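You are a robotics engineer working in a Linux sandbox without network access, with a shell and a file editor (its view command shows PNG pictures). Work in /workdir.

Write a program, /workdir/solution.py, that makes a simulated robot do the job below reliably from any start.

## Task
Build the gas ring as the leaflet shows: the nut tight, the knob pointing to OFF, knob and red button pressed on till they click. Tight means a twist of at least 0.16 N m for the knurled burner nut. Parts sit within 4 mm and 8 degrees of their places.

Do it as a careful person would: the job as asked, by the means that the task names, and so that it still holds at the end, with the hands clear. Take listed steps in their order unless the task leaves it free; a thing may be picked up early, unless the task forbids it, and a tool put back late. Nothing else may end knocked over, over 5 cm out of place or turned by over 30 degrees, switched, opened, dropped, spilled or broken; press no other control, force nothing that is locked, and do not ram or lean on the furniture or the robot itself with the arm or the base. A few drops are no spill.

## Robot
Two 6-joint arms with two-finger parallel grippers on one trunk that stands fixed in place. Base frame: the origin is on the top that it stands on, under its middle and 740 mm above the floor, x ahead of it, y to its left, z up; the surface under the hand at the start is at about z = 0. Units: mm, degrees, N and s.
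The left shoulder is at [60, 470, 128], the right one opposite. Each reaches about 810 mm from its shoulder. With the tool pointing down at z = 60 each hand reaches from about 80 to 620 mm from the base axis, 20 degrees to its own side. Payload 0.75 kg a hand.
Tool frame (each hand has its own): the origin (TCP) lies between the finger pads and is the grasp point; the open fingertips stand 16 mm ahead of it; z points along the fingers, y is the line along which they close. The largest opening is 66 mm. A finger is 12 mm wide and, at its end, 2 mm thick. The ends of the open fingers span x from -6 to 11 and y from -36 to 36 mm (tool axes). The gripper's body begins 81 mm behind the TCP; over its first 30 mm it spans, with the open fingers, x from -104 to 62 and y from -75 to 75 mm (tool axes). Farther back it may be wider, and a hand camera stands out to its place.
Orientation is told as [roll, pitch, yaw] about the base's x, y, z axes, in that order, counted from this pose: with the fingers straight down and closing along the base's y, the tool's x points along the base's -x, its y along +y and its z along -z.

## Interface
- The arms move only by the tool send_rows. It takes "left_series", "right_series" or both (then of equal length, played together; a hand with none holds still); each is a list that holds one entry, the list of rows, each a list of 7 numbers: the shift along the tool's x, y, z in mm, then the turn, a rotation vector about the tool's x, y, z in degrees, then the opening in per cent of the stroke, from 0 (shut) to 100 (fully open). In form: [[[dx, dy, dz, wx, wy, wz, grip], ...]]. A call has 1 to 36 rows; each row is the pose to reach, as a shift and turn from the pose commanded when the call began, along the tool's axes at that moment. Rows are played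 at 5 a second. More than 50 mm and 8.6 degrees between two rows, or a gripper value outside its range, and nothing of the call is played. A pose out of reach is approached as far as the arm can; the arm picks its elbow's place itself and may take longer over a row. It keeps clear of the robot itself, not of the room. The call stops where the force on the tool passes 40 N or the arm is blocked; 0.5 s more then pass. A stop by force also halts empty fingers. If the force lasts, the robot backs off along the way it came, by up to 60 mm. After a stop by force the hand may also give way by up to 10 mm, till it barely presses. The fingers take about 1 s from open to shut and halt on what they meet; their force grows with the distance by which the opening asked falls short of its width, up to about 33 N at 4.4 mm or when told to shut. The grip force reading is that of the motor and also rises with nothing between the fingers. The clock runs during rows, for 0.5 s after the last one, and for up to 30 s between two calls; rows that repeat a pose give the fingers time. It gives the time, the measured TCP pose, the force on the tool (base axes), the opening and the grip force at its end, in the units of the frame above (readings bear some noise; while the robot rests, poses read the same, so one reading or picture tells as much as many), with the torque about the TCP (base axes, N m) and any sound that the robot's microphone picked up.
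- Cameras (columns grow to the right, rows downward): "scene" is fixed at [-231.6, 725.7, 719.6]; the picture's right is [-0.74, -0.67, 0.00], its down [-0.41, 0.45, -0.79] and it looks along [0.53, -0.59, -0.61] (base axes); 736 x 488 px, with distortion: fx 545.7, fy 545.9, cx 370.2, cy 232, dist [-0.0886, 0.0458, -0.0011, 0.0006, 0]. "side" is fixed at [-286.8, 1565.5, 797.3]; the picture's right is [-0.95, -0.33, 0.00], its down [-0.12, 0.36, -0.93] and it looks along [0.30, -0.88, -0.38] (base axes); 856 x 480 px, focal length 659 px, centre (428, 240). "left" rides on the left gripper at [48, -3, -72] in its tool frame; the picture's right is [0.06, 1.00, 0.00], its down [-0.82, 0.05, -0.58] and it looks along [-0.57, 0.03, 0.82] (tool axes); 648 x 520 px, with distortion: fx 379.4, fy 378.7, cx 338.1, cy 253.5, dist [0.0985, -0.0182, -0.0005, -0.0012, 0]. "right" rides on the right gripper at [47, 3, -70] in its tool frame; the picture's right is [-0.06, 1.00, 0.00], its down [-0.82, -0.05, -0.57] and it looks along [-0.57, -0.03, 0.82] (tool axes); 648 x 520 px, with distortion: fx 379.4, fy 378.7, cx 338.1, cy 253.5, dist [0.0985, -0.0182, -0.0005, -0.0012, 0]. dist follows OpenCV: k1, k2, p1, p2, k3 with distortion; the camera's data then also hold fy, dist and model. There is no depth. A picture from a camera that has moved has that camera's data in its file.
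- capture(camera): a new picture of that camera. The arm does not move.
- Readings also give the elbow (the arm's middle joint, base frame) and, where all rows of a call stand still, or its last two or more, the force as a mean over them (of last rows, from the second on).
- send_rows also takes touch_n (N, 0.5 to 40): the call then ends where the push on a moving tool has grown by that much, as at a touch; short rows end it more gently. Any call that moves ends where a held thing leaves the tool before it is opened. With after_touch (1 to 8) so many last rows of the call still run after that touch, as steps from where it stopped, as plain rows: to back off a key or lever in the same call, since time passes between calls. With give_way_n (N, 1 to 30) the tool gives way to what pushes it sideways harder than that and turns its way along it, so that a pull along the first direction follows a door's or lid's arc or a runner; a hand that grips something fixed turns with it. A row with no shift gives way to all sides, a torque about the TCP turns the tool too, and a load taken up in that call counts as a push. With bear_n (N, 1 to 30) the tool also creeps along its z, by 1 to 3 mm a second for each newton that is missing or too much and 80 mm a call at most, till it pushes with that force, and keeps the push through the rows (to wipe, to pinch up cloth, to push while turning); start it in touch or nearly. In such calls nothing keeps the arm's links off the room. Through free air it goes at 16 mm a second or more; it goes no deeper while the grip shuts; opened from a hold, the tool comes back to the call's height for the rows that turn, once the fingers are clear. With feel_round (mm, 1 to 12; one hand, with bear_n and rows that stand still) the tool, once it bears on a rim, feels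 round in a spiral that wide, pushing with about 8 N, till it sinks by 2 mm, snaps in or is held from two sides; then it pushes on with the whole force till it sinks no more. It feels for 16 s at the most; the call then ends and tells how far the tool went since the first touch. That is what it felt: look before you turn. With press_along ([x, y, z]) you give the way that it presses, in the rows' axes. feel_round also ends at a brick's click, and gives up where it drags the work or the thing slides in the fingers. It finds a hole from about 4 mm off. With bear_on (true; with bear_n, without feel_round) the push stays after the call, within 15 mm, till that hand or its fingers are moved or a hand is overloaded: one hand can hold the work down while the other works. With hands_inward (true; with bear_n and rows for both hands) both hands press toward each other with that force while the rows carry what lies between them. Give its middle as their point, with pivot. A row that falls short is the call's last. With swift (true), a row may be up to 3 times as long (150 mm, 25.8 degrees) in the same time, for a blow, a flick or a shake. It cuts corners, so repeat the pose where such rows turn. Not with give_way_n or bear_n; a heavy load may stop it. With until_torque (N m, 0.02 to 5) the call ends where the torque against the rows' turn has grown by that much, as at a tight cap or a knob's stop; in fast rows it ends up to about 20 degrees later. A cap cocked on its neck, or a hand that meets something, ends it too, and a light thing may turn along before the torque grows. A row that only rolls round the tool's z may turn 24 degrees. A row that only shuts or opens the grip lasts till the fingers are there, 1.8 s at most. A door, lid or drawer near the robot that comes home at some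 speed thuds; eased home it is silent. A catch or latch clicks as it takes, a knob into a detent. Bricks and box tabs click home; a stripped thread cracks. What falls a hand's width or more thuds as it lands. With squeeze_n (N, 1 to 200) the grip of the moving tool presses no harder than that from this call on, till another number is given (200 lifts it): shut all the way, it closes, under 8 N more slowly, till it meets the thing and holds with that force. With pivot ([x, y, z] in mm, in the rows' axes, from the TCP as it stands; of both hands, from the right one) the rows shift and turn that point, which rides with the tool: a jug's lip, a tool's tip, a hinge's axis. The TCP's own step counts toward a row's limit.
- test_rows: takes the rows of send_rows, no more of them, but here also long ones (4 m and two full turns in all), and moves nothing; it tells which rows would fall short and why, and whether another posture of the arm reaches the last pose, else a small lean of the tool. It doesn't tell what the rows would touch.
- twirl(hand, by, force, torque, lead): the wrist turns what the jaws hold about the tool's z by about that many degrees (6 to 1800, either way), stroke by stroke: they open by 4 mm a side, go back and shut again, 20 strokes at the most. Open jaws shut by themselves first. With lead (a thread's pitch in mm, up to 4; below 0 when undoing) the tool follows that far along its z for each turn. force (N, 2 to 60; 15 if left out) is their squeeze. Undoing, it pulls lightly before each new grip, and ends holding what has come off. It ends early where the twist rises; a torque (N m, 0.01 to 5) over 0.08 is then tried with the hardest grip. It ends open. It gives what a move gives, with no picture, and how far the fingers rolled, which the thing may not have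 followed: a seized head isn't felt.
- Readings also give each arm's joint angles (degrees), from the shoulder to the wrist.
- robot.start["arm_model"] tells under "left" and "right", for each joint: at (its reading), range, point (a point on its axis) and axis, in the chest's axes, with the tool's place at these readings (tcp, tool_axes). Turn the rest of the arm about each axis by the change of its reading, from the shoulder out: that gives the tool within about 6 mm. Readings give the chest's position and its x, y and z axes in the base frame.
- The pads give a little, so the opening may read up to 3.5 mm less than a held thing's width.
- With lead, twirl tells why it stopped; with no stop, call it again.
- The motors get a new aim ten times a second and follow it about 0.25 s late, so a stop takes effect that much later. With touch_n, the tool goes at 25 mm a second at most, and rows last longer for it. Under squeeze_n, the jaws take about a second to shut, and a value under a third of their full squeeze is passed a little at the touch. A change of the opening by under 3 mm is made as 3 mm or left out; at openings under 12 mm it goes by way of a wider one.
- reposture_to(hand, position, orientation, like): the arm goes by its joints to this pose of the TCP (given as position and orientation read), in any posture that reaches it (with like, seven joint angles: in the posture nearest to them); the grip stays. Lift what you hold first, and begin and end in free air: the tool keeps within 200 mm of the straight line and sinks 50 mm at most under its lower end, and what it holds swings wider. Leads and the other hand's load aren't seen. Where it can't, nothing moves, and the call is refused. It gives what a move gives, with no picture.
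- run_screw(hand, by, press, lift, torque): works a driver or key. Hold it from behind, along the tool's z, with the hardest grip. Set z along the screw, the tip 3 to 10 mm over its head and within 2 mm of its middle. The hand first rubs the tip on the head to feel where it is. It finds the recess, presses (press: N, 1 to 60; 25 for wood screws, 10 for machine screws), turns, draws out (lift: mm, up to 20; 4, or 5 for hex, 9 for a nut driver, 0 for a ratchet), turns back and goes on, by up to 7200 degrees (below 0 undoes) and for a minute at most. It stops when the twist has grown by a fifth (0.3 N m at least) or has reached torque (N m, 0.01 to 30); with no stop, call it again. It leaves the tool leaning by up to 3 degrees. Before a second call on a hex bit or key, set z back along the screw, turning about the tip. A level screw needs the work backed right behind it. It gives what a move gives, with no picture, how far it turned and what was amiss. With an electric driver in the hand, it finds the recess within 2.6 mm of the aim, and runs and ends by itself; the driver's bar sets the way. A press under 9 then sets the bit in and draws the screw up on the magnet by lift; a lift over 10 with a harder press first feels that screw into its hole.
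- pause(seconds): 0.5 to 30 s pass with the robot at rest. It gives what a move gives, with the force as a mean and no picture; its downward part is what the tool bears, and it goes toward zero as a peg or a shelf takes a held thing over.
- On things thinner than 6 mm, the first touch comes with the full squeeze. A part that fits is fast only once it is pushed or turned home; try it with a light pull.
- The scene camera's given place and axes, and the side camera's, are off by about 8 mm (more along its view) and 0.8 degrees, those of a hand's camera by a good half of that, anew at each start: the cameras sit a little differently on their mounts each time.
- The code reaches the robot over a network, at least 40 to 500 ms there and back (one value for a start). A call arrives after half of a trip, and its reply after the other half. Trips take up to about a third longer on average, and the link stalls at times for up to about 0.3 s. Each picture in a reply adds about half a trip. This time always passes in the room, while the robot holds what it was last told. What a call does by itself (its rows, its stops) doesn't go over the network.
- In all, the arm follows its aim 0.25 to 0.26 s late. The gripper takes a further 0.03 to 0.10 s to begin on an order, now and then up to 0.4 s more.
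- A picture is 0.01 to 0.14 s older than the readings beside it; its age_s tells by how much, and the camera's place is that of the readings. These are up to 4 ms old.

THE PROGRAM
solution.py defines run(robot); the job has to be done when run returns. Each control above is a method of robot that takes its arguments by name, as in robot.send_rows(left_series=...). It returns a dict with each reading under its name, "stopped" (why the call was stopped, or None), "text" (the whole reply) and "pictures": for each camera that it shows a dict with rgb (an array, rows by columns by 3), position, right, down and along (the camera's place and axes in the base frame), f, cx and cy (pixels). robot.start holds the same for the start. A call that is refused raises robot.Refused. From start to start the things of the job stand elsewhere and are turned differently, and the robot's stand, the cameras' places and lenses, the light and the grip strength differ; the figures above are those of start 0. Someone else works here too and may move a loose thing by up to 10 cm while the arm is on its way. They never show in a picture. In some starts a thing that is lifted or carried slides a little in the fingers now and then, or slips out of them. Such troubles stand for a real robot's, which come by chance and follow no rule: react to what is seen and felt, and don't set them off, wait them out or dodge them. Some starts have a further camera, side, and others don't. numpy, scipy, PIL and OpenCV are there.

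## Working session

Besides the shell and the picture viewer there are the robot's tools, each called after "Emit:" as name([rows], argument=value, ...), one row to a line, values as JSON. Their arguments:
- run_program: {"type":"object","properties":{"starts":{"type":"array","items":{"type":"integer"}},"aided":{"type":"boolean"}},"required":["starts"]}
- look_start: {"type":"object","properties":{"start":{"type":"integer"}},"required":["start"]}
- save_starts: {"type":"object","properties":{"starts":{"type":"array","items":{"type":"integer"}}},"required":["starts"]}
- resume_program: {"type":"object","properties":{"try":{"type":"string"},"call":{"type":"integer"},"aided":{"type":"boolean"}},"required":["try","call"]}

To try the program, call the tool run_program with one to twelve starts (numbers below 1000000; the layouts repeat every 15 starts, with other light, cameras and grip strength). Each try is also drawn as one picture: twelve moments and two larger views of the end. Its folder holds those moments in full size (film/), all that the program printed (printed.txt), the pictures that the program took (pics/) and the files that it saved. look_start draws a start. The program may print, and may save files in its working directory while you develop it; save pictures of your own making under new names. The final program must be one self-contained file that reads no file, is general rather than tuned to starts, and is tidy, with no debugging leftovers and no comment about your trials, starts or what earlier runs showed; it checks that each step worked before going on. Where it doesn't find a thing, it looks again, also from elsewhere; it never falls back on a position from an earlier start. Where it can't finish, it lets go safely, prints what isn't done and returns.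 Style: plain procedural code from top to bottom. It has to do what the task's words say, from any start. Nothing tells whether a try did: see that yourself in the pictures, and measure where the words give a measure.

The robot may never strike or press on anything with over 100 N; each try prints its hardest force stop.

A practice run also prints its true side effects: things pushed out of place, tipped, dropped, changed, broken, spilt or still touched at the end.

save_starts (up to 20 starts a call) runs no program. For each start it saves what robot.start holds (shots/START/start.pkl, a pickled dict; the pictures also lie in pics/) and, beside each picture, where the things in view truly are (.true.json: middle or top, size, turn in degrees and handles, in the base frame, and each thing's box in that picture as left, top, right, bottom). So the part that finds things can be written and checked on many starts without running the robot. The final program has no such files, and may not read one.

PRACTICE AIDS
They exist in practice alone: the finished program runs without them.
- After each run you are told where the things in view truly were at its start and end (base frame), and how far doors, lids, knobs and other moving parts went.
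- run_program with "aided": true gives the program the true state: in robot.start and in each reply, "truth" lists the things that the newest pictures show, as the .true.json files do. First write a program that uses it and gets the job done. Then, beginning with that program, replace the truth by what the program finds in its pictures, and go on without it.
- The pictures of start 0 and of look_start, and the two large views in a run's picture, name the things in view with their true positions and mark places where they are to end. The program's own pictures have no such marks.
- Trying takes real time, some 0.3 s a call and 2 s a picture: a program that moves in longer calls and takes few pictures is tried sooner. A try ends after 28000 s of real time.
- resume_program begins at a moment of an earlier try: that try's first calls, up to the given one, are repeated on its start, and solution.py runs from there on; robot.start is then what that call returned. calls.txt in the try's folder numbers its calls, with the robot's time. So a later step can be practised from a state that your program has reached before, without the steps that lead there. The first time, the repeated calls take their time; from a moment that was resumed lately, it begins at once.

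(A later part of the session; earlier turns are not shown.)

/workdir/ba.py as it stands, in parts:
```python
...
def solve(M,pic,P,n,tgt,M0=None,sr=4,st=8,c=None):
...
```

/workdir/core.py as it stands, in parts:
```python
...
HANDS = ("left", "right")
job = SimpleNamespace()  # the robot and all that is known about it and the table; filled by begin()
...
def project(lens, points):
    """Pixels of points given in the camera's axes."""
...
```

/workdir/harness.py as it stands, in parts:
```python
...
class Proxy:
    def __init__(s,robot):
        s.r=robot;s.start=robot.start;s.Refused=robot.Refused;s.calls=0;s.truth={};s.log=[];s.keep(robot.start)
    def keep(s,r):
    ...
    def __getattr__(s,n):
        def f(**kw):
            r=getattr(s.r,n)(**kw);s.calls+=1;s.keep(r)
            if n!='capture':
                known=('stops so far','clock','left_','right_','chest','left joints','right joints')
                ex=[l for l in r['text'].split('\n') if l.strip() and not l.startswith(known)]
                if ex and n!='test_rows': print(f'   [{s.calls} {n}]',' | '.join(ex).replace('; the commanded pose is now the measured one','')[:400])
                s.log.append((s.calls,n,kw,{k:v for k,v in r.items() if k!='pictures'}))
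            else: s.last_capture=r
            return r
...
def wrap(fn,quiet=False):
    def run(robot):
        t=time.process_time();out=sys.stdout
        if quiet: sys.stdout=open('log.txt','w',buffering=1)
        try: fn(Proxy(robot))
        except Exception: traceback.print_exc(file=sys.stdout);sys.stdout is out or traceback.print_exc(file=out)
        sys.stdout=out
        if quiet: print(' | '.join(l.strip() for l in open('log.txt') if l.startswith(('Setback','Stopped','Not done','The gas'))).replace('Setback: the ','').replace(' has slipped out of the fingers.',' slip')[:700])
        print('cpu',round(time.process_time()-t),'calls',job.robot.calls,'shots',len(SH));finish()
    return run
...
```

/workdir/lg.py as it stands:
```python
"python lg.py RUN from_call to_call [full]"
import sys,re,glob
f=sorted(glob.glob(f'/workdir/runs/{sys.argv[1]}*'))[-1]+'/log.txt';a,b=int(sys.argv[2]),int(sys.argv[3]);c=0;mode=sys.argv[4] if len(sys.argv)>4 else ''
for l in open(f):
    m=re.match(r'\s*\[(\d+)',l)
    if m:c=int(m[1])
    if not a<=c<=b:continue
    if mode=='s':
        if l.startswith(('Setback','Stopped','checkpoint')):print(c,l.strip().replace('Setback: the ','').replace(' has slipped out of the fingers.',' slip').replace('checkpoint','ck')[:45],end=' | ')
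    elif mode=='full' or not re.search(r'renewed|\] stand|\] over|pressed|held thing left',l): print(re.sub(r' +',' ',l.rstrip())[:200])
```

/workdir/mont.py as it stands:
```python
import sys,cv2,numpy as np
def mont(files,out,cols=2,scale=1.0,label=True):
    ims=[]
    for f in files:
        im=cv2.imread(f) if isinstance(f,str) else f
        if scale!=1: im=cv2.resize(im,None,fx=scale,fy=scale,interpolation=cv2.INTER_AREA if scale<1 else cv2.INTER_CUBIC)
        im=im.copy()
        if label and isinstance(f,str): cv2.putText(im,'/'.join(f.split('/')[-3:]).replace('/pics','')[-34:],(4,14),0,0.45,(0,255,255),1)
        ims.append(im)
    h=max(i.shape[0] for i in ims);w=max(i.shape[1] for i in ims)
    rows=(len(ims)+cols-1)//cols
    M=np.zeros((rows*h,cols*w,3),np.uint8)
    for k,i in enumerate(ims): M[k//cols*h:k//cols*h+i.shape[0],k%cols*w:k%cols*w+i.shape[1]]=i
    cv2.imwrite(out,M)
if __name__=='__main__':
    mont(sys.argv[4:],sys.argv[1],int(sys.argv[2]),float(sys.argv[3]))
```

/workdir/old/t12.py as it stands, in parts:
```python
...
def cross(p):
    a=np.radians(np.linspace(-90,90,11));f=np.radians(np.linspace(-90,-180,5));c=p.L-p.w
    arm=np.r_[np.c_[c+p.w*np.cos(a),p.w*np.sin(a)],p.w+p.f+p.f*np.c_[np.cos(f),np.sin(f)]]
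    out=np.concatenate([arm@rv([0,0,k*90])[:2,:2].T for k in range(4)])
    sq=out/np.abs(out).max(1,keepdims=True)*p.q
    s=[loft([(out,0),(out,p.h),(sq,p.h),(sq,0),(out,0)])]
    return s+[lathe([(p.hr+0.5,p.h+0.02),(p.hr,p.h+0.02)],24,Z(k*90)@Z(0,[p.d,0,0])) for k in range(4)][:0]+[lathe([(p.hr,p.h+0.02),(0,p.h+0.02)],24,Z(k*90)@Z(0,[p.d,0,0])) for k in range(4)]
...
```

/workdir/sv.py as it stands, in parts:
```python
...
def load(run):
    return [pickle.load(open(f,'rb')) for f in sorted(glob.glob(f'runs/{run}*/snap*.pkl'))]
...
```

```bash
cd /workdir && echo 45c; python lg.py 038_start45 1187 1330 | grep -v 'before grip'; echo 49a; python lg.py 038_start49 919 1080 | grep -v 'before grip'; echo 49b; python lg.py 038_start49 1143 1300 | grep -v 'before grip'
```

```text
45c
[1187] grip 8.30 [ 0.3 -0.4 -1. 0. 0.1 0.1]
DROP support
Setback: the support has slipped out of the fingers.
[1213]#281 inspect support [ 422. -334.6 20.8] 34.97 0.91 0.76
 truth 387 -335 21 yaw 3.0 tilt 35 | mine [ 386.6 -336.5 19.8] 3.1 35.0
[1213] plan inf right 18.90 40.19
[1225] grip 20.20 [ 1.1 -0.1 -1.3 -0.1 -0.2 -0.2]
Setback: the fingers have not closed on the support.
[1247]#287 inspect support [ 421.6 -333.2 21.1] 34.60 0.83 0.78
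 truth 387 -335 21 yaw 3.0 tilt 35 | mine [ 386.3 -335.6 20.4] 3.2 34.6
[1247] plan inf right 18.36 40.46
[1260] grip 20.20 [ 0.62 -0.01 0.26 -0.04 -0.25 -0. ]
Setback: the fingers have not closed on the support.
[1283]#293 inspect support [ 421.7 -333. 20.5] 34.47 0.83 0.78
 truth 387 -335 21 yaw 3.0 tilt 35 | mine [ 386.3 -335.5 19.9] 3.2 34.5
[1283] plan inf right 110.00 1.63
[1292] grip 8.60 [-0.47 0.16 -0.37 0.13 -0.06 0.07]
Setback: the support cannot be passed to the left hand.
[1320]#299 inspect support [ 309. -170.1 10.1] 27.83 0.82 0.66
 truth 274 -172 16 yaw 0.0 tilt 28 | mine [ 274. -171. 14.] -0.1 27.8
[1320] plan inf right 110.01 2.18
[1329] grip 8.60 [ 0.65 0.73 -0.84 0.05 0.1 0.27]
Setback: the support cannot be passed to the left hand.
Stopped: the support could not be fitted
checkpoint 7 call 1341
49a
Setback: the support has slipped out of the fingers.
 [920 send_rows] hardest press of base, trunk or arm so far: 63 N
 [921 send_rows] hardest press of base, trunk or arm so far: 63 N
 [922 send_rows] hardest press of base, trunk or arm so far: 63 N
 [923 send_rows] hardest press of base, trunk or arm so far: 63 N
 [924 reposture_to] hardest press of base, trunk or arm so far: 63 N
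 [926 send_rows] hardest press of base, trunk or arm so far: 63 N
 [927 send_rows] hardest press of base, trunk or arm so far: 63 N
 [929 send_rows] hardest press of base, trunk or arm so far: 63 N
 [930 send_rows] hardest press of base, trunk or arm so far: 63 N
 [933 send_rows] hardest press of base, trunk or arm so far: 63 N
 [936 send_rows] hardest press of base, trunk or arm so far: 63 N
 [938 send_rows] hardest press of base, trunk or arm so far: 63 N
 [941 send_rows] hardest press of base, trunk or arm so far: 63 N
[942]#198 inspect support [ 420.9 -221.7 14.9] 7.17 0.88 0.73
 truth 387 -219 33 yaw -1.0 tilt 9 | mine [ 386.5 -220.4 33.4] -0.5 7.2
[942] plan 20 right 7.81 45.91
 [944 send_rows] hardest press of base, trunk or arm so far: 63 N
 [945 send_rows] hardest press of base, trunk or arm so far: 63 N
 [946 send_rows] hardest press of base, trunk or arm so far: 63 N
 [948 send_rows] hardest press of base, trunk or arm so far: 63 N
 [949 send_rows] hardest press of base, trunk or arm so far: 63 N
 [951 send_rows] hardest press of base, trunk or arm so far: 63 N
 [952 send_rows] hardest press of base, trunk or arm so far: 63 N
 [953 send_rows] hardest press of base, trunk or arm so far: 63 N
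[953] grip 8.30 [ 0. 1.1 -0.6 -0.1 -0. 0.1]
 [954 send_rows] hardest press of base, trunk or arm so far: 63 N
 [955 send_rows] hardest press of base, trunk or arm so far: 63 N
DROP support
 [956 send_rows] hardest press of base, trunk or arm so far: 63 N
 [957 send_rows] hardest press of base, trunk or arm so far: 63 N
Setback: the support has slipped out of the fingers.
 [958 send_rows] hardest press of base, trunk or arm so far: 63 N
 [959 send_rows] hardest press of base, trunk or arm so far: 63 N
 [960 send_rows] hardest press of base, trunk or arm so far: 63 N
 [961 send_rows] hardest press of base, trunk or arm so far: 63 N
 [963 send_rows] hardest press of base, trunk or arm so far: 63 N
 [964 send_rows] hardest press of base, trunk or arm so far: 63 N
 [966 send_rows] hardest press of base, trunk or arm so far: 63 N
 [967 send_rows] hardest press of base, trunk or arm so far: 63 N
 [970 send_rows] hardest press of base, trunk or arm so far: 63 N
 [973 send_rows] hardest press of base, trunk or arm so far: 63 N
 [975 send_rows] hardest press of base, trunk or arm so far: 63 N
 [978 send_rows] hardest press of base, trunk or arm so far: 63 N
[979]#204 inspect support [ 424.5 -220.3 21.8] 34.14 0.92 0.75
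 truth 387 -220 22 yaw 2.0 tilt 35 | mine [ 385.6 -220. 21.4] 2.0 34.1
[979] plan inf right 110.01 1.98
 [981 send_rows] hardest press of base, trunk or arm so far: 63 N
 [983 send_rows] hardest press of base, trunk or arm so far: 63 N
 [984 send_rows] hardest press of base, trunk or arm so far: 63 N
 [986 send_rows] hardest press of base, trunk or arm so far: 63 N
 [987 send_rows] hardest press of base, trunk or arm so far: 63 N
 [988 send_rows] hardest press of base, trunk or arm so far: 63 N
[988] grip 8.60 [-1.6 0.6 -1.5 -0.2 0.1 0. ]
 [989 send_rows] hardest press of base, trunk or arm so far: 63 N
Setback: the support has slipped out of the fingers.
 [991 send_rows] hardest press of base, trunk or arm so far: 63 N
 [992 send_rows] hardest press of base, trunk or arm so far: 63 N
 [993 send_rows] hardest press of base, trunk or arm so far: 63 N
 [994 send_rows] hardest press of base, trunk or arm so far: 63 N
 [995 reposture_to] hardest press of base, trunk or arm so far: 63 N
 [997 send_rows] hardest press of base, trunk or arm so far: 63 N
 [999 send_rows] hardest press of base, trunk or arm so far: 63 N
 [1000 send_rows] hardest press of base, trunk or arm so far: 63 N
 [1003 send_rows] hardest press of base, trunk or arm so far: 63 N
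 [1006 send_rows] hardest press of base, trunk or arm so far: 63 N
 [1008 send_rows] hardest press of base, trunk or arm so far: 63 N
 [1011 send_rows] hardest press of base, trunk or arm so far: 63 N
[1012]#210 inspect support [ 425.6 -223.5 32.9] 42.05 0.92 0.76
 truth 388 -223 27 yaw 4.0 tilt 43 | mine [ 387.1 -223.1 27. ] 3.6 42.0
[1012] plan inf right 16.87 32.96
 [1014 send_rows] hardest press of base, trunk or arm so far: 63 N
 [1015 send_rows] hardest press of base, trunk or arm so far: 63 N
 [1016 send_rows] hardest press of base, trunk or arm so far: 63 N
 [1018 send_rows] hardest press of base, trunk or arm so far: 63 N
 [1019 send_rows] hardest press of base, trunk or arm so far: 63 N
 [1020 send_rows] hardest press of base, trunk or arm so far: 63 N
 [1022 send_rows] hardest press of base, trunk or arm so far: 63 N
 [1023 send_rows] hardest press of base, trunk or arm so far: 63 N
 [1024 send_rows] hardest press of base, trunk or arm so far: 63 N
[1024] grip 8.30 [-0.4 1.3 0.2 0.1 -0.2 0.1]
 [1025 send_rows] hardest press of base, trunk or arm so far: 63 N
 [1026 send_rows] hardest press of base, trunk or arm so far: 63 N
 [1028 send_rows] hardest press of base, trunk or arm so far: 63 N
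 [1030 send_rows] hardest press of base, trunk or arm so far: 63 N
 [1031 send_rows] hardest press of base, trunk or arm so far: 63 N
 [1032 send_rows] hardest press of base, trunk or arm so far: 63 N
[1034] sight [214, 215] [0.19 0.02 0.02 0.13 0.31 0.33] [-0.07 0.17 0.23] [0.85 0.9 ] [209 193] miss
 truth 303 -95 140 yaw -39.0 tilt 32 | mine [300.4 -94. 141.3] -39.6 30.8
 [1036 send_rows] hardest press of base, trunk or arm so far: 63 N
 [1038 send_rows] hardest press of base, trunk or arm so far: 63 N
 [1039 send_rows] hardest press of base, trunk or arm so far: 63 N
 [1040 send_rows] hardest press of base, trunk or arm so far: 63 N
 [1041 send_rows] hardest press of base, trunk or arm so far: 63 N
 [1042 send_rows] hardest press of base, trunk or arm so far: 63 N
 [1043 send_rows] hardest press of base, trunk or arm so far: 63 N
 [1044 send_rows] hardest press of base, trunk or arm so far: 63 N
 [1045 send_rows] hardest press of base, trunk or arm so far: 63 N
 [1047 send_rows] hardest press of base, trunk or arm so far: 63 N
 [1048 send_rows] hardest press of base, trunk or arm so far: 63 N
 [1049 send_rows] hardest press of base, trunk or arm so far: 63 N
 [1050 send_rows] hardest press of base, trunk or arm so far: 63 N
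 [1051 send_rows] hardest press of base, trunk or arm so far: 63 N
 [1052 send_rows] hardest press of base, trunk or arm so far: 63 N
 [1053 send_rows] hardest press of base, trunk or arm so far: 63 N
 [1054 send_rows] hardest press of base, trunk or arm so far: 63 N
 [1055 send_rows] hardest press of base, trunk or arm so far: 63 N
[1055] grip 8.30 [-0.37 0.56 -0.48 -0.19 0.62 0.26]
 [1056 send_rows] hardest press of base, trunk or arm so far: 63 N
 [1057 send_rows] hardest press of base, trunk or arm so far: 63 N
 [1058 send_rows] hardest press of base, trunk or arm so far: 63 N
 [1059 send_rows] hardest press of base, trunk or arm so far: 63 N
 [1061 send_rows] hardest press of base, trunk or arm so far: 63 N
 [1062 send_rows] hardest press of base, trunk or arm so far: 63 N
 [1064 send_rows] hardest press of base, trunk or arm so far: 63 N
 [1065 send_rows] hardest press of base, trunk or arm so far: 63 N
 [1067 send_rows] hardest press of base, trunk or arm so far: 63 N
 [1068 send_rows] hardest press of base, trunk or arm so far: 63 N
[1070] sight [218, 219] [-0.6 0.3 -1.6 -0.7 1.4 0. ] [ 0.02 -0.27 0.15] [-0.81 -0.54 0.94 -0.08 -0.19 -0.1 ] [0.73 0.77 0.75 0.81] [341 197 146 118] miss [ 0.2 0.3 54.6 0.1 -0.7 0.1]
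 truth 393 84 142 yaw 45.0 tilt 1 | mine [391.5 83.9 143.7] 44.9 0.9
 [1071 send_rows] hardest press of base, trunk or arm so far: 63 N
[1073] sight [220, 221] [ 0.3 0.17 0.31 -0.12 -0.33 0.05] [-0.04 -0.66 0.54] [-0.4 0.3 1.2 -0. -0.1 0.1] [0.79 0.94 0.64 0.79] [341 188 138 113] miss [-4. -1.7 21.6 0.6 1.8 0. ]
 truth 390 82 110 yaw 45.0 tilt 2 | mine [388.1 81.8 111.8] 45.0 1.7
 [1074 send_rows] hardest press of base, trunk or arm so far: 63 N
 [1075 send_rows] hardest press of base, trunk or arm so far: 63 N
 [1076 send_rows] hardest press of base, trunk or arm so far: 63 N
 [1077 send_rows] hardest press of base, trunk or arm so far: 63 N
 [1078 send_rows] hardest press of base, trunk or arm so far: 63 N
 [1079 send_rows] hardest press of base, trunk or arm so far: 63 N
Setback: the support cannot be lined up with its place.
 [1080 send_rows] hardest press of base, trunk or arm so far: 63 N
49b
 [1143 send_rows] hardest press of base, trunk or arm so far: 63 N
Setback: the support has slipped out of the fingers.
 [1144 send_rows] hardest press of base, trunk or arm so far: 63 N
 [1145 send_rows] hardest press of base, trunk or arm so far: 63 N
 [1146 send_rows] hardest press of base, trunk or arm so far: 63 N
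 [1147 send_rows] hardest press of base, trunk or arm so far: 63 N
 [1149 send_rows] hardest press of base, trunk or arm so far: 63 N
 [1150 send_rows] hardest press of base, trunk or arm so far: 63 N
 [1152 send_rows] hardest press of base, trunk or arm so far: 63 N
 [1153 send_rows] hardest press of base, trunk or arm so far: 63 N
 [1156 send_rows] hardest press of base, trunk or arm so far: 63 N
 [1159 send_rows] hardest press of base, trunk or arm so far: 63 N
 [1161 send_rows] hardest press of base, trunk or arm so far: 63 N
 [1164 send_rows] hardest press of base, trunk or arm so far: 63 N
 [1167 send_rows] hardest press of base, trunk or arm so far: 63 N
 [1170 send_rows] hardest press of base, trunk or arm so far: 63 N
 [1173 send_rows] hardest press of base, trunk or arm so far: 63 N
[1174] askew [1.6 1.6 1.6 1.6 1.6 1.6 1.6 1.4 1.3 1.2 1.2 1.2 0.9 0.9 0.8 0.8] 0.75 0.83
[1174] usual or askew 1.12 1.58
[1174]#240 inspect support [ 418.8 -272.1 44.9] 141.22 0.75 0.83
 truth 385 -270 28 yaw 25.0 tilt 141 | mine [ 383.8 -270.9 28.2] 24.7 141.2
[1174] plan inf right 10.06 6.26
 [1176 send_rows] hardest press of base, trunk or arm so far: 63 N
 [1178 send_rows] hardest press of base, trunk or arm so far: 63 N
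 [1179 send_rows] hardest press of base, trunk or arm so far: 63 N
 [1181 send_rows] hardest press of base, trunk or arm so far: 63 N
 [1182 send_rows] hardest press of base, trunk or arm so far: 63 N
 [1183 send_rows] hardest press of base, trunk or arm so far: 63 N
 [1184 send_rows] hardest press of base, trunk or arm so far: 63 N
[1184] grip 19.40 [-0. -0.1 -1. -0.2 0.2 0.2]
 [1185 send_rows] hardest press of base, trunk or arm so far: 63 N
 [1186 send_rows] hardest press of base, trunk or arm so far: 63 N
 [1188 send_rows] hardest press of base, trunk or arm so far: 63 N
 [1189 send_rows] hardest press of base, trunk or arm so far: 63 N
 [1191 send_rows] hardest press of base, trunk or arm so far: 63 N
 [1192 send_rows] hardest press of base, trunk or arm so far: 63 N
[1194] sight [245, 246] [-0.5 0.13 0.4 0.55 -0.5 0.02] [ 0.49 0.28 -0.25] [0.9 0.94] [160 264] miss
 truth 209 -222 157 yaw 16.0 tilt 50 | mine [ 206.8 -221.3 158.9] 16.0 50.2
 [1196 send_rows] hardest press of base, trunk or arm so far: 63 N
 [1198 send_rows] hardest press of base, trunk or arm so far: 63 N
 [1199 send_rows] hardest press of base, trunk or arm so far: 63 N
 [1200 send_rows] hardest press of base, trunk or arm so far: 63 N
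 [1201 send_rows] hardest press of base, trunk or arm so far: 63 N
 [1202 send_rows] hardest press of base, trunk or arm so far: 63 N
 [1203 send_rows] hardest press of base, trunk or arm so far: 63 N
 [1204 send_rows] hardest press of base, trunk or arm so far: 63 N
 [1205 send_rows] hardest press of base, trunk or arm so far: 63 N
 [1207 send_rows] hardest press of base, trunk or arm so far: 63 N
 [1208 send_rows] hardest press of base, trunk or arm so far: 63 N
 [1209 send_rows] hardest press of base, trunk or arm so far: 63 N
 [1210 send_rows] hardest press of base, trunk or arm so far: 63 N
 [1211 send_rows] hardest press of base, trunk or arm so far: 63 N
 [1212 send_rows] hardest press of base, trunk or arm so far: 63 N
 [1213 send_rows] hardest press of base, trunk or arm so far: 63 N
 [1214 send_rows] hardest press of base, trunk or arm so far: 63 N
[1214] grip 66.00 [-3.2 -0.5 -1.8 -0.2 1.1 -0.3]
 [1215 send_rows] hardest press of base, trunk or arm so far: 63 N
 [1216 send_rows] hardest press of base, trunk or arm so far: 63 N
 [1217 send_rows] hardest press of base, trunk or arm so far: 63 N
 [1218 send_rows] hardest press of base, trunk or arm so far: 63 N
Setback: the fingers have not closed on the support.
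 [1219 send_rows] hardest press of base, trunk or arm so far: 63 N
 [1221 send_rows] hardest press of base, trunk or arm so far: 63 N
 [1222 send_rows] hardest press of base, trunk or arm so far: 63 N
 [1224 send_rows] hardest press of base, trunk or arm so far: 63 N
 [1225 send_rows] hardest press of base, trunk or arm so far: 63 N
 [1228 send_rows] hardest press of base, trunk or arm so far: 63 N
 [1231 send_rows] hardest press of base, trunk or arm so far: 63 N
Setback: the support has slipped out of the fingers.
 [1234 send_rows] hardest press of base, trunk or arm so far: 63 N
 [1235 send_rows] hardest press of base, trunk or arm so far: 63 N
 [1236 send_rows] hardest press of base, trunk or arm so far: 63 N
 [1237 send_rows] hardest press of base, trunk or arm so far: 63 N
 [1238 reposture_to] hardest press of base, trunk or arm so far: 63 N
 [1240 send_rows] hardest press of base, trunk or arm so far: 63 N
 [1242 send_rows] hardest press of base, trunk or arm so far: 63 N
 [1243 send_rows] hardest press of base, trunk or arm so far: 63 N
 [1246 send_rows] hardest press of base, trunk or arm so far: 63 N
 [1249 send_rows] hardest press of base, trunk or arm so far: 63 N
 [1251 send_rows] hardest press of base, trunk or arm so far: 63 N
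 [1254 send_rows] hardest press of base, trunk or arm so far: 63 N
 [1257 send_rows] hardest press of base, trunk or arm so far: 63 N
 [1260 send_rows] hardest press of base, trunk or arm so far: 63 N
 [1263 send_rows] hardest press of base, trunk or arm so far: 63 N
[1264] askew [0.39 0.31 0.28 0.26 0.24 0.22 0.21 0.2 0.18 0.18 0.17 0.16 0.16 0.13 0.13 0.12] 0.28 0.10
[1264] usual or askew None None
[1264]#255 not found support [ 274.2 -395.5 192.7]
[1264]#256 not found support [ 274.2 -395.5 192.7]
[1264]#257 not found support [ 274.2 -395.5 192.7]
 [1266 send_rows] hardest press of base, trunk or arm so far: 63 N
 [1269 send_rows] hardest press of base, trunk or arm so far: 63 N
 [1272 send_rows] hardest press of base, trunk or arm so far: 63 N
 [1275 send_rows] hardest press of base, trunk or arm so far: 63 N
 [1276 send_rows] hardest press of base, trunk or arm so far: 63 N
 [1279 send_rows] hardest press of base, trunk or arm so far: 63 N
[1280]#261 inspect support [ 208.6 -420.1 4.9] 88.45 0.90 0.83
 truth 243 -442 5 yaw 176.0 tilt 90 | mine [ 242.4 -442.8 5.1] 176.3 88.5
[1287] plan inf right 15.76 1.68
 [1289 send_rows] hardest press of base, trunk or arm so far: 63 N
 [1290 send_rows] hardest press of base, trunk or arm so far: 63 N
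 [1292 send_rows] hardest press of base, trunk or arm so far: 63 N
 [1293 send_rows] hardest press of base, trunk or arm so far: 63 N
 [1295 send_rows] hardest press of base, trunk or arm so far: 63 N
 [1296 send_rows] hardest press of base, trunk or arm so far: 63 N | stopped in row 4 (right hand): the force on the tool passed its limit at 46 N (the readings are from after the stop)
[1296] grip 66.00 [ 1.7 -0.1 7.5 0.2 -0.9 -0.1]
 [1297 send_rows] hardest press of base, trunk or arm so far: 63 N
 [1298 send_rows] hardest press of base, trunk or arm so far: 63 N
 [1299 send_rows] hardest press of base, trunk or arm so far: 63 N
 [1300 send_rows] hardest press of base, trunk or arm so far: 63 N
Setback: the fingers have not closed on the support.
```

```bash
cd /workdir && python - <<'EOF'
s=open('lg.py').read()
s=s.replace("    if not a<=c<=b:continue\n","    if not a<=c<=b:continue\n    l=re.sub(r'( \\| )?hardest press of base, trunk or arm so far: \\d+ N( \\| )?','',l)\n    if re.fullmatch(r'\\s*\\[\\d+ \\w+\\]\\s*',l):continue\n")
open('lg.py','w').write(s)
s=open('harness.py').read()
s=s.replace("                if ex and n!='test_rows'","                hp=[l for l in ex if l.startswith('hardest press')];ex=[l for l in ex if l not in s.said];s.said|=set(hp)\n                if ex and n!='test_rows'").replace("s.log=[];","s.log=[];s.said=set();")
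s=s.replace("print('cpu',","print(*sorted(job.robot.said)[-1:],'cpu',")
open('harness.py','w').write(s)
import glob,re
for f in sorted(glob.glob('runs/0[23]*/log.txt')):
    seen=set()
    for l in open(f):
        m=re.search(r'\[(\d+) \w+\].*hardest press.*?(\d+) N',l)
        if m and m[2] not in seen: seen.add(m[2]);print(f[5:16],m[1],m[2])
EOF
```

```text
030_start34 507 47
038_start49 709 63
```

```bash
cd /workdir && python lg.py 030_start34 495 522 full; echo; python lg.py 038_start49 695 728 full; sed -n 703,714p runs/038_start49/calls.txt | tr '\n' ';'; python - <<'EOF'
import pickle,numpy as np
R=pickle.load(open('/workdir/runs/038_start49/rec.pkl','rb'))
for n,name,kw,r in R['log']:
    if 704<=n<=713 and name!='test_rows': print(n,name,[k for k in kw][:1],len(list(kw.values())[0][0]),r['right_position'],r['right_orientation'],r['right_joint angles'],r['right_elbow'],r['stopped'])
EOF
```

```text
[498] sight [117, 118] [-0.4 -0.02 -0.31 -0.33 0.77 0.22] [-0.02 -0.55 0.14] [ 0.61 -0.04 0.75 0.08 0.08 -0.35] [0.93 0.84 0.62 0.82] [118 80 256 82] miss [ 0.4 0.4 1.1 0.4 -0.4 0. ]
 truth 292 20 69 yaw 103.0 tilt 0 | mine [291.7 18.9 71. ] 0.3 0.5
checkpoint 6 call 498
 [507 send_rows] the right upper arm leant on something, up to 51 Nstopped in row 14 (right hand): the arm was blocked (upper arm on something outside)
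[508] renewed right [ 0.7 -1.2 -0. -0.2 0.2 0.8] 795.70
[511]#119 inspect head [ 113.2 -331. 1.2] 3.70 0.79 0.82
[511]#120 inspect head [ 113.2 -331. 1.2] 3.70 0.79 0.82
 truth 115 -328 17 yaw 111.0 tilt 0 | mine [ 114.1 -329.7 18.2] 3.2 3.7
[512] plan 20 right 0.41 3.70
[515]#121 before grip [-0.06 0.72 -0.89 0.55 0.68 0.2 ] 0.83 0.89
[518]#122 before grip [-0.19 -0.17 0.27 0.94 0.72 -0.27] 0.88 0.88
[522] grip 29.60 [ 0.28 0.62 -0.52 0.3 -0.11 0.07]

[700] sight [152, 153] [-0.84 0.49 -0.84 -0.28 0.96 0.12] [ 0.47 -0.78 0.22] [ 0.82 -0.12 -0.28 -0. -0.03 -0.87] [0.92 0.73 0.73 0.74] [115 77 259 104] miss [-0.4 0.7 1.2 0.3 1. -0. ]
 truth 291 19 69 yaw 95.0 tilt 0 | mine [290.7 19. 70.4] 2.3 0.8
checkpoint 6 call 700
 [709 send_rows] the right upper arm leant on something, up to 63 Nstopped in row 14 (right hand): the arm was blocked (upper arm on something outside)
[710] renewed right [ 0.08 -0.56 -0.55 -0.01 0.25 0.06] 1124.90
[713]#154 inspect head [ 129. -308.2 -4.5] 5.58 0.73 0.83
 truth 133 -302 14 yaw 25.0 tilt 62 | mine [ 132. -307. 12.4] 1.9 5.6
[714] plan 20 right 0.11 5.58
[717]#156 before grip [-0.9 -0.34 0.01 0.27 -0.38 0.03] 0.61 0.87
[720]#157 before grip [ 0.48 0.29 0.21 0.52 -0.25 -0.18] 0.59 0.83
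[723] grip 32.00 [ 0.27 0.23 -0.21 0.02 -0.13 -0.21]
DROP head
Setback: the head has slipped out of the fingers.
703 1112.5 s send_rows;704 1112.6 s test_rows;705 1116.9 s send_rows;706 1119.4 s send_rows;707 1119.6 s capture;708 1119.8 s test_rows;709 1124.0 s send_rows;710 1124.9 s reposture_to;711 1125.0 s test_rows;712 1128.5 s send_rows;713 1128.6 s capture;714 1129.5 s test_rows;705 send_rows ['right_series'] 18 [208.6, -297.4, 200.5] [2.7, -8.5, 99.3] [41.7, -26.5, 0.0, 121.4, 8.7, 83.0, -58.7] [-0.0, -524.0, 423.1] None
706 send_rows ['right_series'] 9 [143.5, -360.1, 149.7] [-2.9, -13.1, 129.5] [33.2, -45.6, 0.0, 142.6, 13.4, 81.8, -97.8] [-84.9, -565.0, 380.0] None
709 send_rows ['right_series'] 16 [93.6, -368.7, 167.0] [-0.6, -10.7, 70.8] [73.8, -59.5, 0.0, 143.4, -1.2, 85.5, 3.0] [-4.0, -689.0, 332.1] stopped in row 14 (right hand): the arm was blocked (upper arm on something outside); the commanded pose is now the measured one
710 reposture_to ['hand'] 1 [93.1, -368.7, 167.3] [-0.6, -10.8, 70.9] [74.3, -59.6, 0.0, 143.4, -1.3, 85.6, 3.4] [-2.2, -690.0, 331.0] None
712 send_rows ['right_series'] 14 [59.5, -334.6, 148.3] [2.0, -10.3, 8.6] [105.7, -44.9, 0.0, 142.2, -10.6, 82.1, 98.2] [106.0, -632.9, 383.1] None
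```

```bash
cd /workdir && ls shots/4 shots/4/pics; python - <<'EOF'
import cv2,glob
from mont import mont
ims=[]
for s in (4,0,9,3,6,11):
    f=sorted(glob.glob(f'/workdir/shots/{s}/pics/*scene*.png'))
    if f: ims.append(cv2.imread(f[0]))
mont(ims,'/workdir/v/a.png',2,0.9)
EOF
```

```text
shots/4:
pics
start.pkl

shots/4/pics:
000_left.json
000_left.png
000_left.true.json
000_right.json
000_right.png
000_right.true.json
000_scene.json
000_scene.png
000_scene.true.json
000_side.json
000_side.png
000_side.true.json
```

View /workdir/v/a.png

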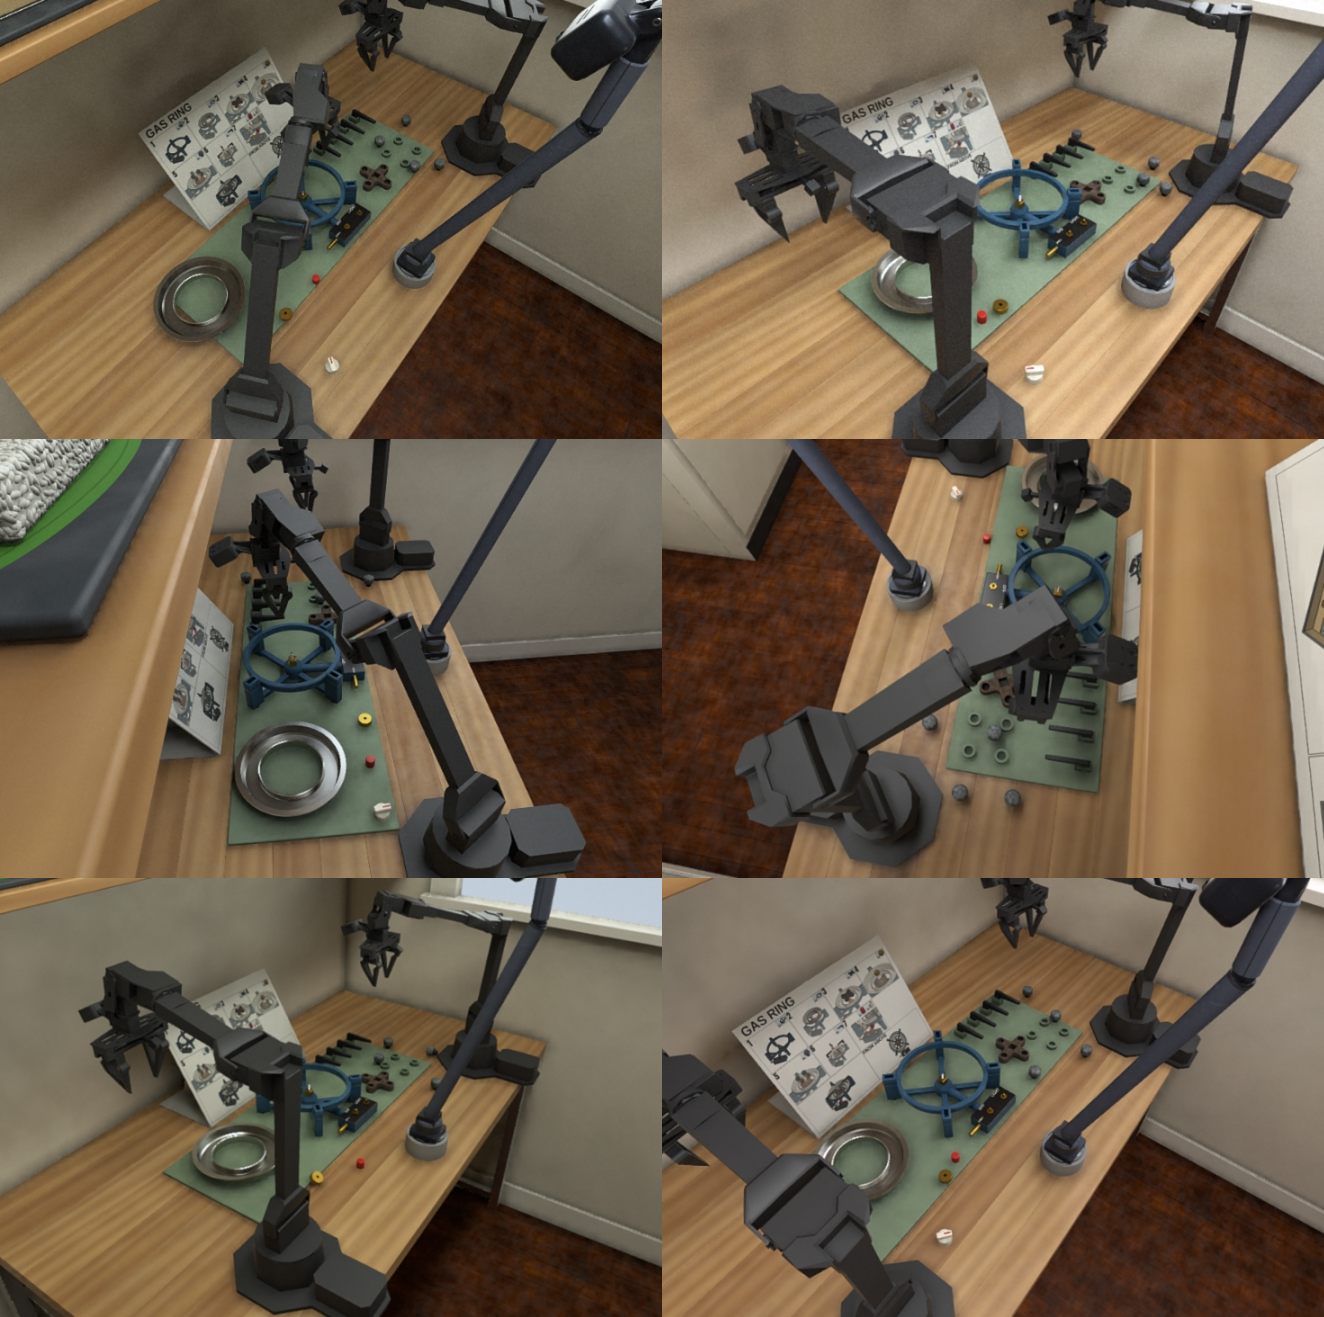

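```bash
cd /workdir && python - <<'EOF'
import cv2,pickle,numpy as np
from types import SimpleNamespace as N
from core import project
from mont import mont
ims=[]
for s in range(15):
    p=pickle.load(open(f'shots/{s}/start.pkl','rb'))['pictures']['scene']
    L=N(fx=p['f'],fy=p.get('fy',p['f']),cx=p['cx'],cy=p['cy'],dist=np.array(p.get('dist',[0]*5)))
    X,Y=np.meshgrid(np.arange(750,-200,-4.),np.arange(-400,-900,-2.5),indexing='ij')
    P=np.dstack([X,Y,0*X])-p['position'];uv=project(L,P@np.c_[p['right'],p['down'],p['along']]).astype(np.float32)
    im=cv2.remap(p['rgb'][...,::-1].copy(),uv,None,cv2.INTER_LINEAR)
    for y in (-600,-700,-800): c=int((-400-y)/2.5);im[::4,c]=(255,255,0)
    cv2.putText(im,str(s),(2,14),0,0.5,(255,255,255),1);ims.append(im)
mont(ims,'v/a.png',5,1.0)
EOF
```

```text
(no output)
```

View /workdir/v/a.png

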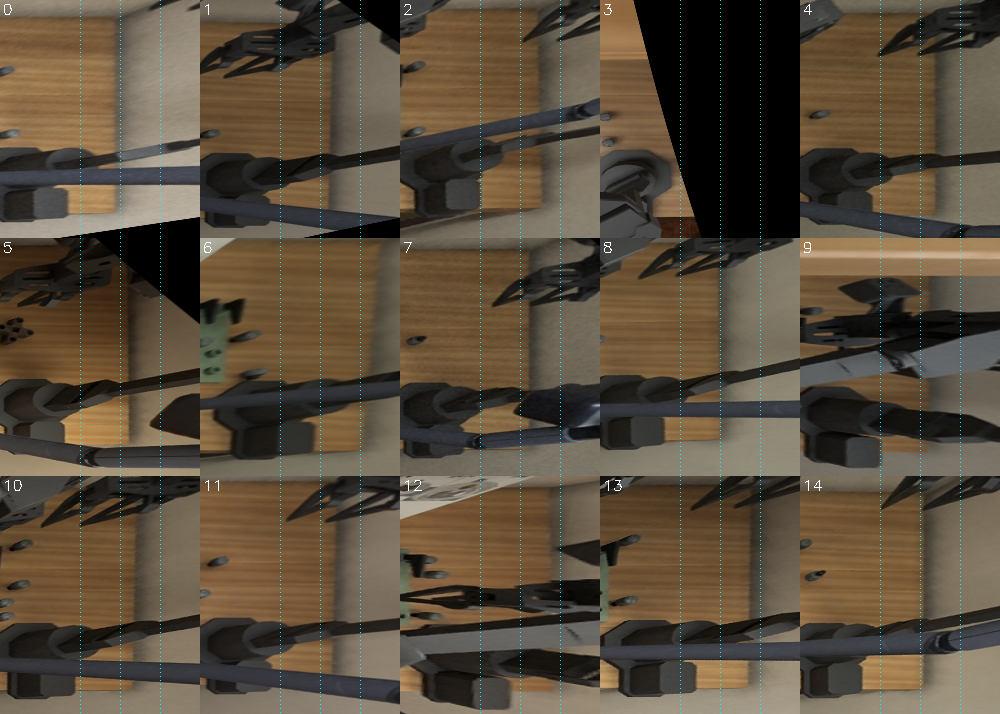

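```bash
cd /workdir && python - <<'EOF'
import cv2,pickle,numpy as np,glob
from types import SimpleNamespace as N
def ray(s,uv):
    p=pickle.load(open(f'shots/{s}/start.pkl','rb'))['pictures']['scene']
    K=np.array([[p['f'],0,p['cx']],[0,p.get('fy',p['f']),p['cy']],[0,0,1]]);f=cv2.undistortPoints(np.array([[uv]],float)/0.9,K,np.array(p.get('dist',[0]*5),float))[0,0]
    d=np.c_[p['right'],p['down'],p['along']]@np.r_[f,1];o=np.array(p['position']);print(s,o,(d/np.linalg.norm(d[[0,2]])).round(2));return o[[0,2]],d[[0,2]]/np.linalg.norm(d[[0,2]])
R=[ray(9,(150,400)),ray(3,(480,200)),ray(4,(120,38)),ray(6,(100,35))]
A=sum(np.eye(2)-np.outer(d,d) for o,d in R);b=sum((np.eye(2)-np.outer(d,d))@o for o,d in R);x=np.linalg.solve(A,b);print(x,[round(float(np.cross(np.r_[x-o,0],np.r_[d,0])[2])) for o,d in R])
from core import *
for f in glob.glob('runs/038*/rec.pkl')[:4]:
    L=pickle.load(open(f,'rb'))['log'];W=[]
    for n,name,kw,r in L:
        if 'left_position' not in r:continue
        for h in HANDS:
            Rm=Rotation.from_euler('xyz',r[h+'_orientation'],degrees=True).as_matrix();W.append(np.array(r[h+'_position'])+Rm[:,2]*200)
    W=np.array(W);print(f[5:16],[W[W[:,0]>x0][:,2].max(initial=0).round() for x0 in (300,350,400,450,500)],'ymin',W[:,1].min().round())
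EOF
```

```text
9 [310.5 784.6 772.9] [ 0.35 -0.47 -0.94]
3 [ 270.7 -527.6  952.1] [ 0.25  0.51 -0.97]
4 [-162.2  510.   942.7] [ 0.86 -0.36 -0.5 ]
6 [-396.6 1018.1  837.8] [ 0.97 -0.68 -0.26]
[356.01374933 638.171601  ] [4, -4, 2, -2]
038_start46 [np.float64(519.0), np.float64(519.0), np.float64(519.0), np.float64(395.0), np.float64(347.0)] ymin -555.0
038_start45 [np.float64(523.0), np.float64(523.0), np.float64(523.0), np.float64(402.0), np.float64(248.0)] ymin -531.0
038_start54 [np.float64(523.0), np.float64(523.0), np.float64(523.0), np.float64(440.0), np.float64(440.0)] ymin -524.0
038_start49 [np.float64(525.0), np.float64(522.0), np.float64(522.0), np.float64(374.0), np.float64(267.0)] ymin -525.0
```

```bash
cd /workdir && echo 49btn; python lg.py 038_start49 1708 1780; echo 49lying; python lg.py 038_start49 1280 1338; echo 54btn; python lg.py 038_start54 1688 1770 | grep -v 'before grip'
```

```text
49btn
checkpoint 12 call 1708
[1717]#341 inspect button [165.6 169.9 8.6] 1.02 0.96 0.93
 truth 165 170 18 yaw -35.0 tilt 0 | mine [164.2 171. 17.9] -0.3 1.0
[1717] plan 20 left 0.00 1.02
[1721]#343 before grip [-0.17 -0.17 0.26 -0.36 0.24 -0.04] 0.92 0.97
[1730]#344 before grip [-0.57 0.26 0.66 -0.09 -0.4 0.12] 0.96 0.97
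[1738] grip 66.00 [-5.7 -1. -0.4 -0.3 1.9 -2.1]
Setback: the fingers have not closed on the button.
[1754]#347 inspect button [165.7 169.8 8.3] 1.05 0.96 0.94
 truth 165 170 18 yaw -35.0 tilt 0 | mine [164.3 170.8 17.6] 0.7 1.1
[1754] plan 20 left 0.00 1.05
[1758]#349 before grip [-0.26 0.11 0.51 -0.48 0.15 -0.01] 0.95 0.97
[1767]#350 before grip [-0.35 -0.11 0.15 0.02 -0.11 0.02] 0.96 0.97
[1775] grip 66.00 [-5. -1.7 -0.1 -0.4 1.7 -2. ]
Setback: the fingers have not closed on the button.
49lying
[1280]#261 inspect support [ 208.6 -420.1 4.9] 88.45 0.90 0.83
 truth 243 -442 5 yaw 176.0 tilt 90 | mine [ 242.4 -442.8 5.1] 176.3 88.5
[1287] plan inf right 15.76 1.68
[1291]#263 before grip [-0.3 1.1 -2.4 -0.2 -0.4 0.1] 0.85 0.84
[1294]#264 before grip [-0.17 -0.01 0.81 0.52 0.53 0.11] 0.82 0.84
 [1296 send_rows] stopped in row 4 (right hand): the force on the tool passed its limit at 46 N (the readings are from after the stop)
[1296] grip 66.00 [ 1.7 -0.1 7.5 0.2 -0.9 -0.1]
Setback: the fingers have not closed on the support.
[1318]#267 inspect support [ 208.8 -420. 4.5] 88.41 0.92 0.84
 truth 243 -442 5 yaw 176.0 tilt 90 | mine [ 242.5 -442.7 4.7] 176.3 88.4
[1325] plan inf right 15.93 1.74
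[1329]#269 before grip [-0.4 0.2 -1.9 0.7 -1.1 -0.2] 0.76 0.83
[1332]#270 before grip [-1. -0.8 -1.3 0.2 -1.1 0.7] 0.83 0.85
 [1334 send_rows] stopped in row 3 (right hand): the force on the tool passed its limit at 62 N (the readings are from after the stop)
[1334] grip 66.00 [ 2.8 0.5 8.5 0.3 -0.5 0.1]
Setback: the fingers have not closed on the support.
Stopped: the support could not be fitted
54btn
[1688] grip 17.30 [-0.17 0.31 0.37 -0.05 -0.13 0.06]
DROP button
Setback: the button has slipped out of the fingers.
[1709]#369 inspect button [212.3 273. 16. ] 90.31 0.88 0.92
 truth 204 275 17 yaw -121.0 tilt 90 | mine [202. 275.9 15.9] 29.6 90.3
[1709] plan inf left 10.89 14.70
[1718] grip 17.00 [ 0.63 -0.55 0.9 0.09 -0.15 0.26]
[1728] sight [373, 374] [ 0.9 0.5 -2. -0.1 -1. 0.2] [ 0.47 0.44 -0.87] [0.8 0.81] [114 72] miss
 truth 331 115 146 yaw -17.0 tilt 129 | mine [329.3 114.5 146.2] 69.7 51.2
[1737] grip 16.90 [ 1.5 0.1 -0.1 0.1 -0.4 -0. ]
[1752] sight [377, 378] [ 0.2 -0.1 1.2 -0.1 -0.9 0. ] [ 0.18 -0.13 0.47] [-0.42 -0.49 -0.12 -0.1 -0.01 -0.01] [0.95 0.9 0.73 0.69] [ 94 31 206 52] miss [-1.5 0.5 37.3 1.2 1. -0. ]
 truth 186 -33 89 yaw -79.0 tilt 179 | mine [184.8 -33.8 91.6] 30.2 1.5
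[1755] sight [379, 380] [-0.26 -0.07 0.34 -0.14 0.92 -0. ] [0.52 0.28 0.14] [ 0.26 0.02 -0.3 -0.12 -0.05 -0.02] [0.88 0.9 0.68 0.73] [ 94 30 182 62] miss [ 0.2 -0.1 20.7 -0.5 -0.3 0. ]
 truth 188 -34 73 yaw -79.0 tilt 179 | mine [186.5 -34.2 74.7] 30.3 0.7
[1761] mouth [ 0.6 0.5 11.9 0.8 -0. -0.1] F [-0.9 -5.4 21.3] w 16.80
 [1762 send_rows] the right tool went since the first touch: [-0.8, 1.6, 0.0]
[1762] felt [-0.6 1.8 12. 0. 0.2 1.1] F [-3.4 -5.8 6. ] w 16.80
[1764] sight [381, 382] [ 0.5 -0. -0.6 0.2 -1.5 0. ] [0.22 0.04 0.22] [-0.68 -0.07 -0.52 -0.2 -0.01 0.04] [0.88 1. 0.69 0.7 ] [ 94 15 187 53] miss [ 0.2 1.8 12.9 1.5 0.7 0. ]
 truth 188 -32 65 yaw -79.0 tilt 180 | mine [186. -32.8 66.8] 31.4 1.5
[1767] sight [383, 384] [-0.32 -0.09 0.39 -0.27 0.69 0.01] [0.33 0.36 0.16] [ 0.39 0.32 -0.61 -0.05 -0.1 0.01] [0.88 0.94 0.72 0.73] [ 93 31 202 55] miss [ 5.3 3.5 23.7 1.6 0.3 0. ]
 truth 193 -30 76 yaw -80.0 tilt 179 | mine [191.4 -30.9 77.5] 30.3 1.6
[1770] sight [385, 386] [-0.04 -0.12 0.04 -0.09 0.56 0.02] [0.1 0.42 0.41] [-0. 0.19 -0.66 -0.22 0.01 0.25] [0.89 1. 0.72 0.7 ] [ 94 19 230 54] miss [ 5.6 0.5 17.5 -0.1 -0.7 0. ]
 truth 193 -33 69 yaw -81.0 tilt 179 | mine [191.6 -33.5 71.2] 29.0 0.7
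```

```bash
cd /workdir && ls && wc -l src/*.py && ls runs | tail -20
```

```text
__pycache__
ba.py
build.py
cal.py
core.py
dev.py
drop_dev.py
dv.py
e1.py
ed.py
eng.py
fake.py
final.py
full_dev.py
harness.py
kin.py
lag.py
lg.py
mdl.py
mont.py
off.py
old
pf.py
pics
plt.py
r13.sh
res.py
runs
shots
solution.py
src
start0
sv.py
t1.py
t10.py
t11.py
t12.py
t13.py
t14.py
t15.py
t16.py
t17.py
t18.py
t19.py
t2.py
t20.py
t21.py
t22.py
t23.py
t24.py
t25.py
t26.py
t27.py
t28.py
t29.py
t3.py
t30.py
t4.py
t5.py
t6.py
t7.py
t8.py
t9.py
v
vm.py
   93 src/1_geometry.py
  156 src/2_shapes.py
  234 src/3_arms.py
  286 src/4_vision.py
  128 src/5_room.py
  161 src/6_survey.py
  218 src/7_parts.py
  128 src/8_planning.py
  310 src/9_handling.py
  200 src/a_run.py
 1914 total
030_start33
030_start34
030_start38
030_start39
030_start40
030_start41
031_start38
032_start27
032_start38
032_start40
032_start43
033_start43
034_start43
035_start43
036_start40
037_start40
038_start45
038_start46
038_start49
038_start54
```

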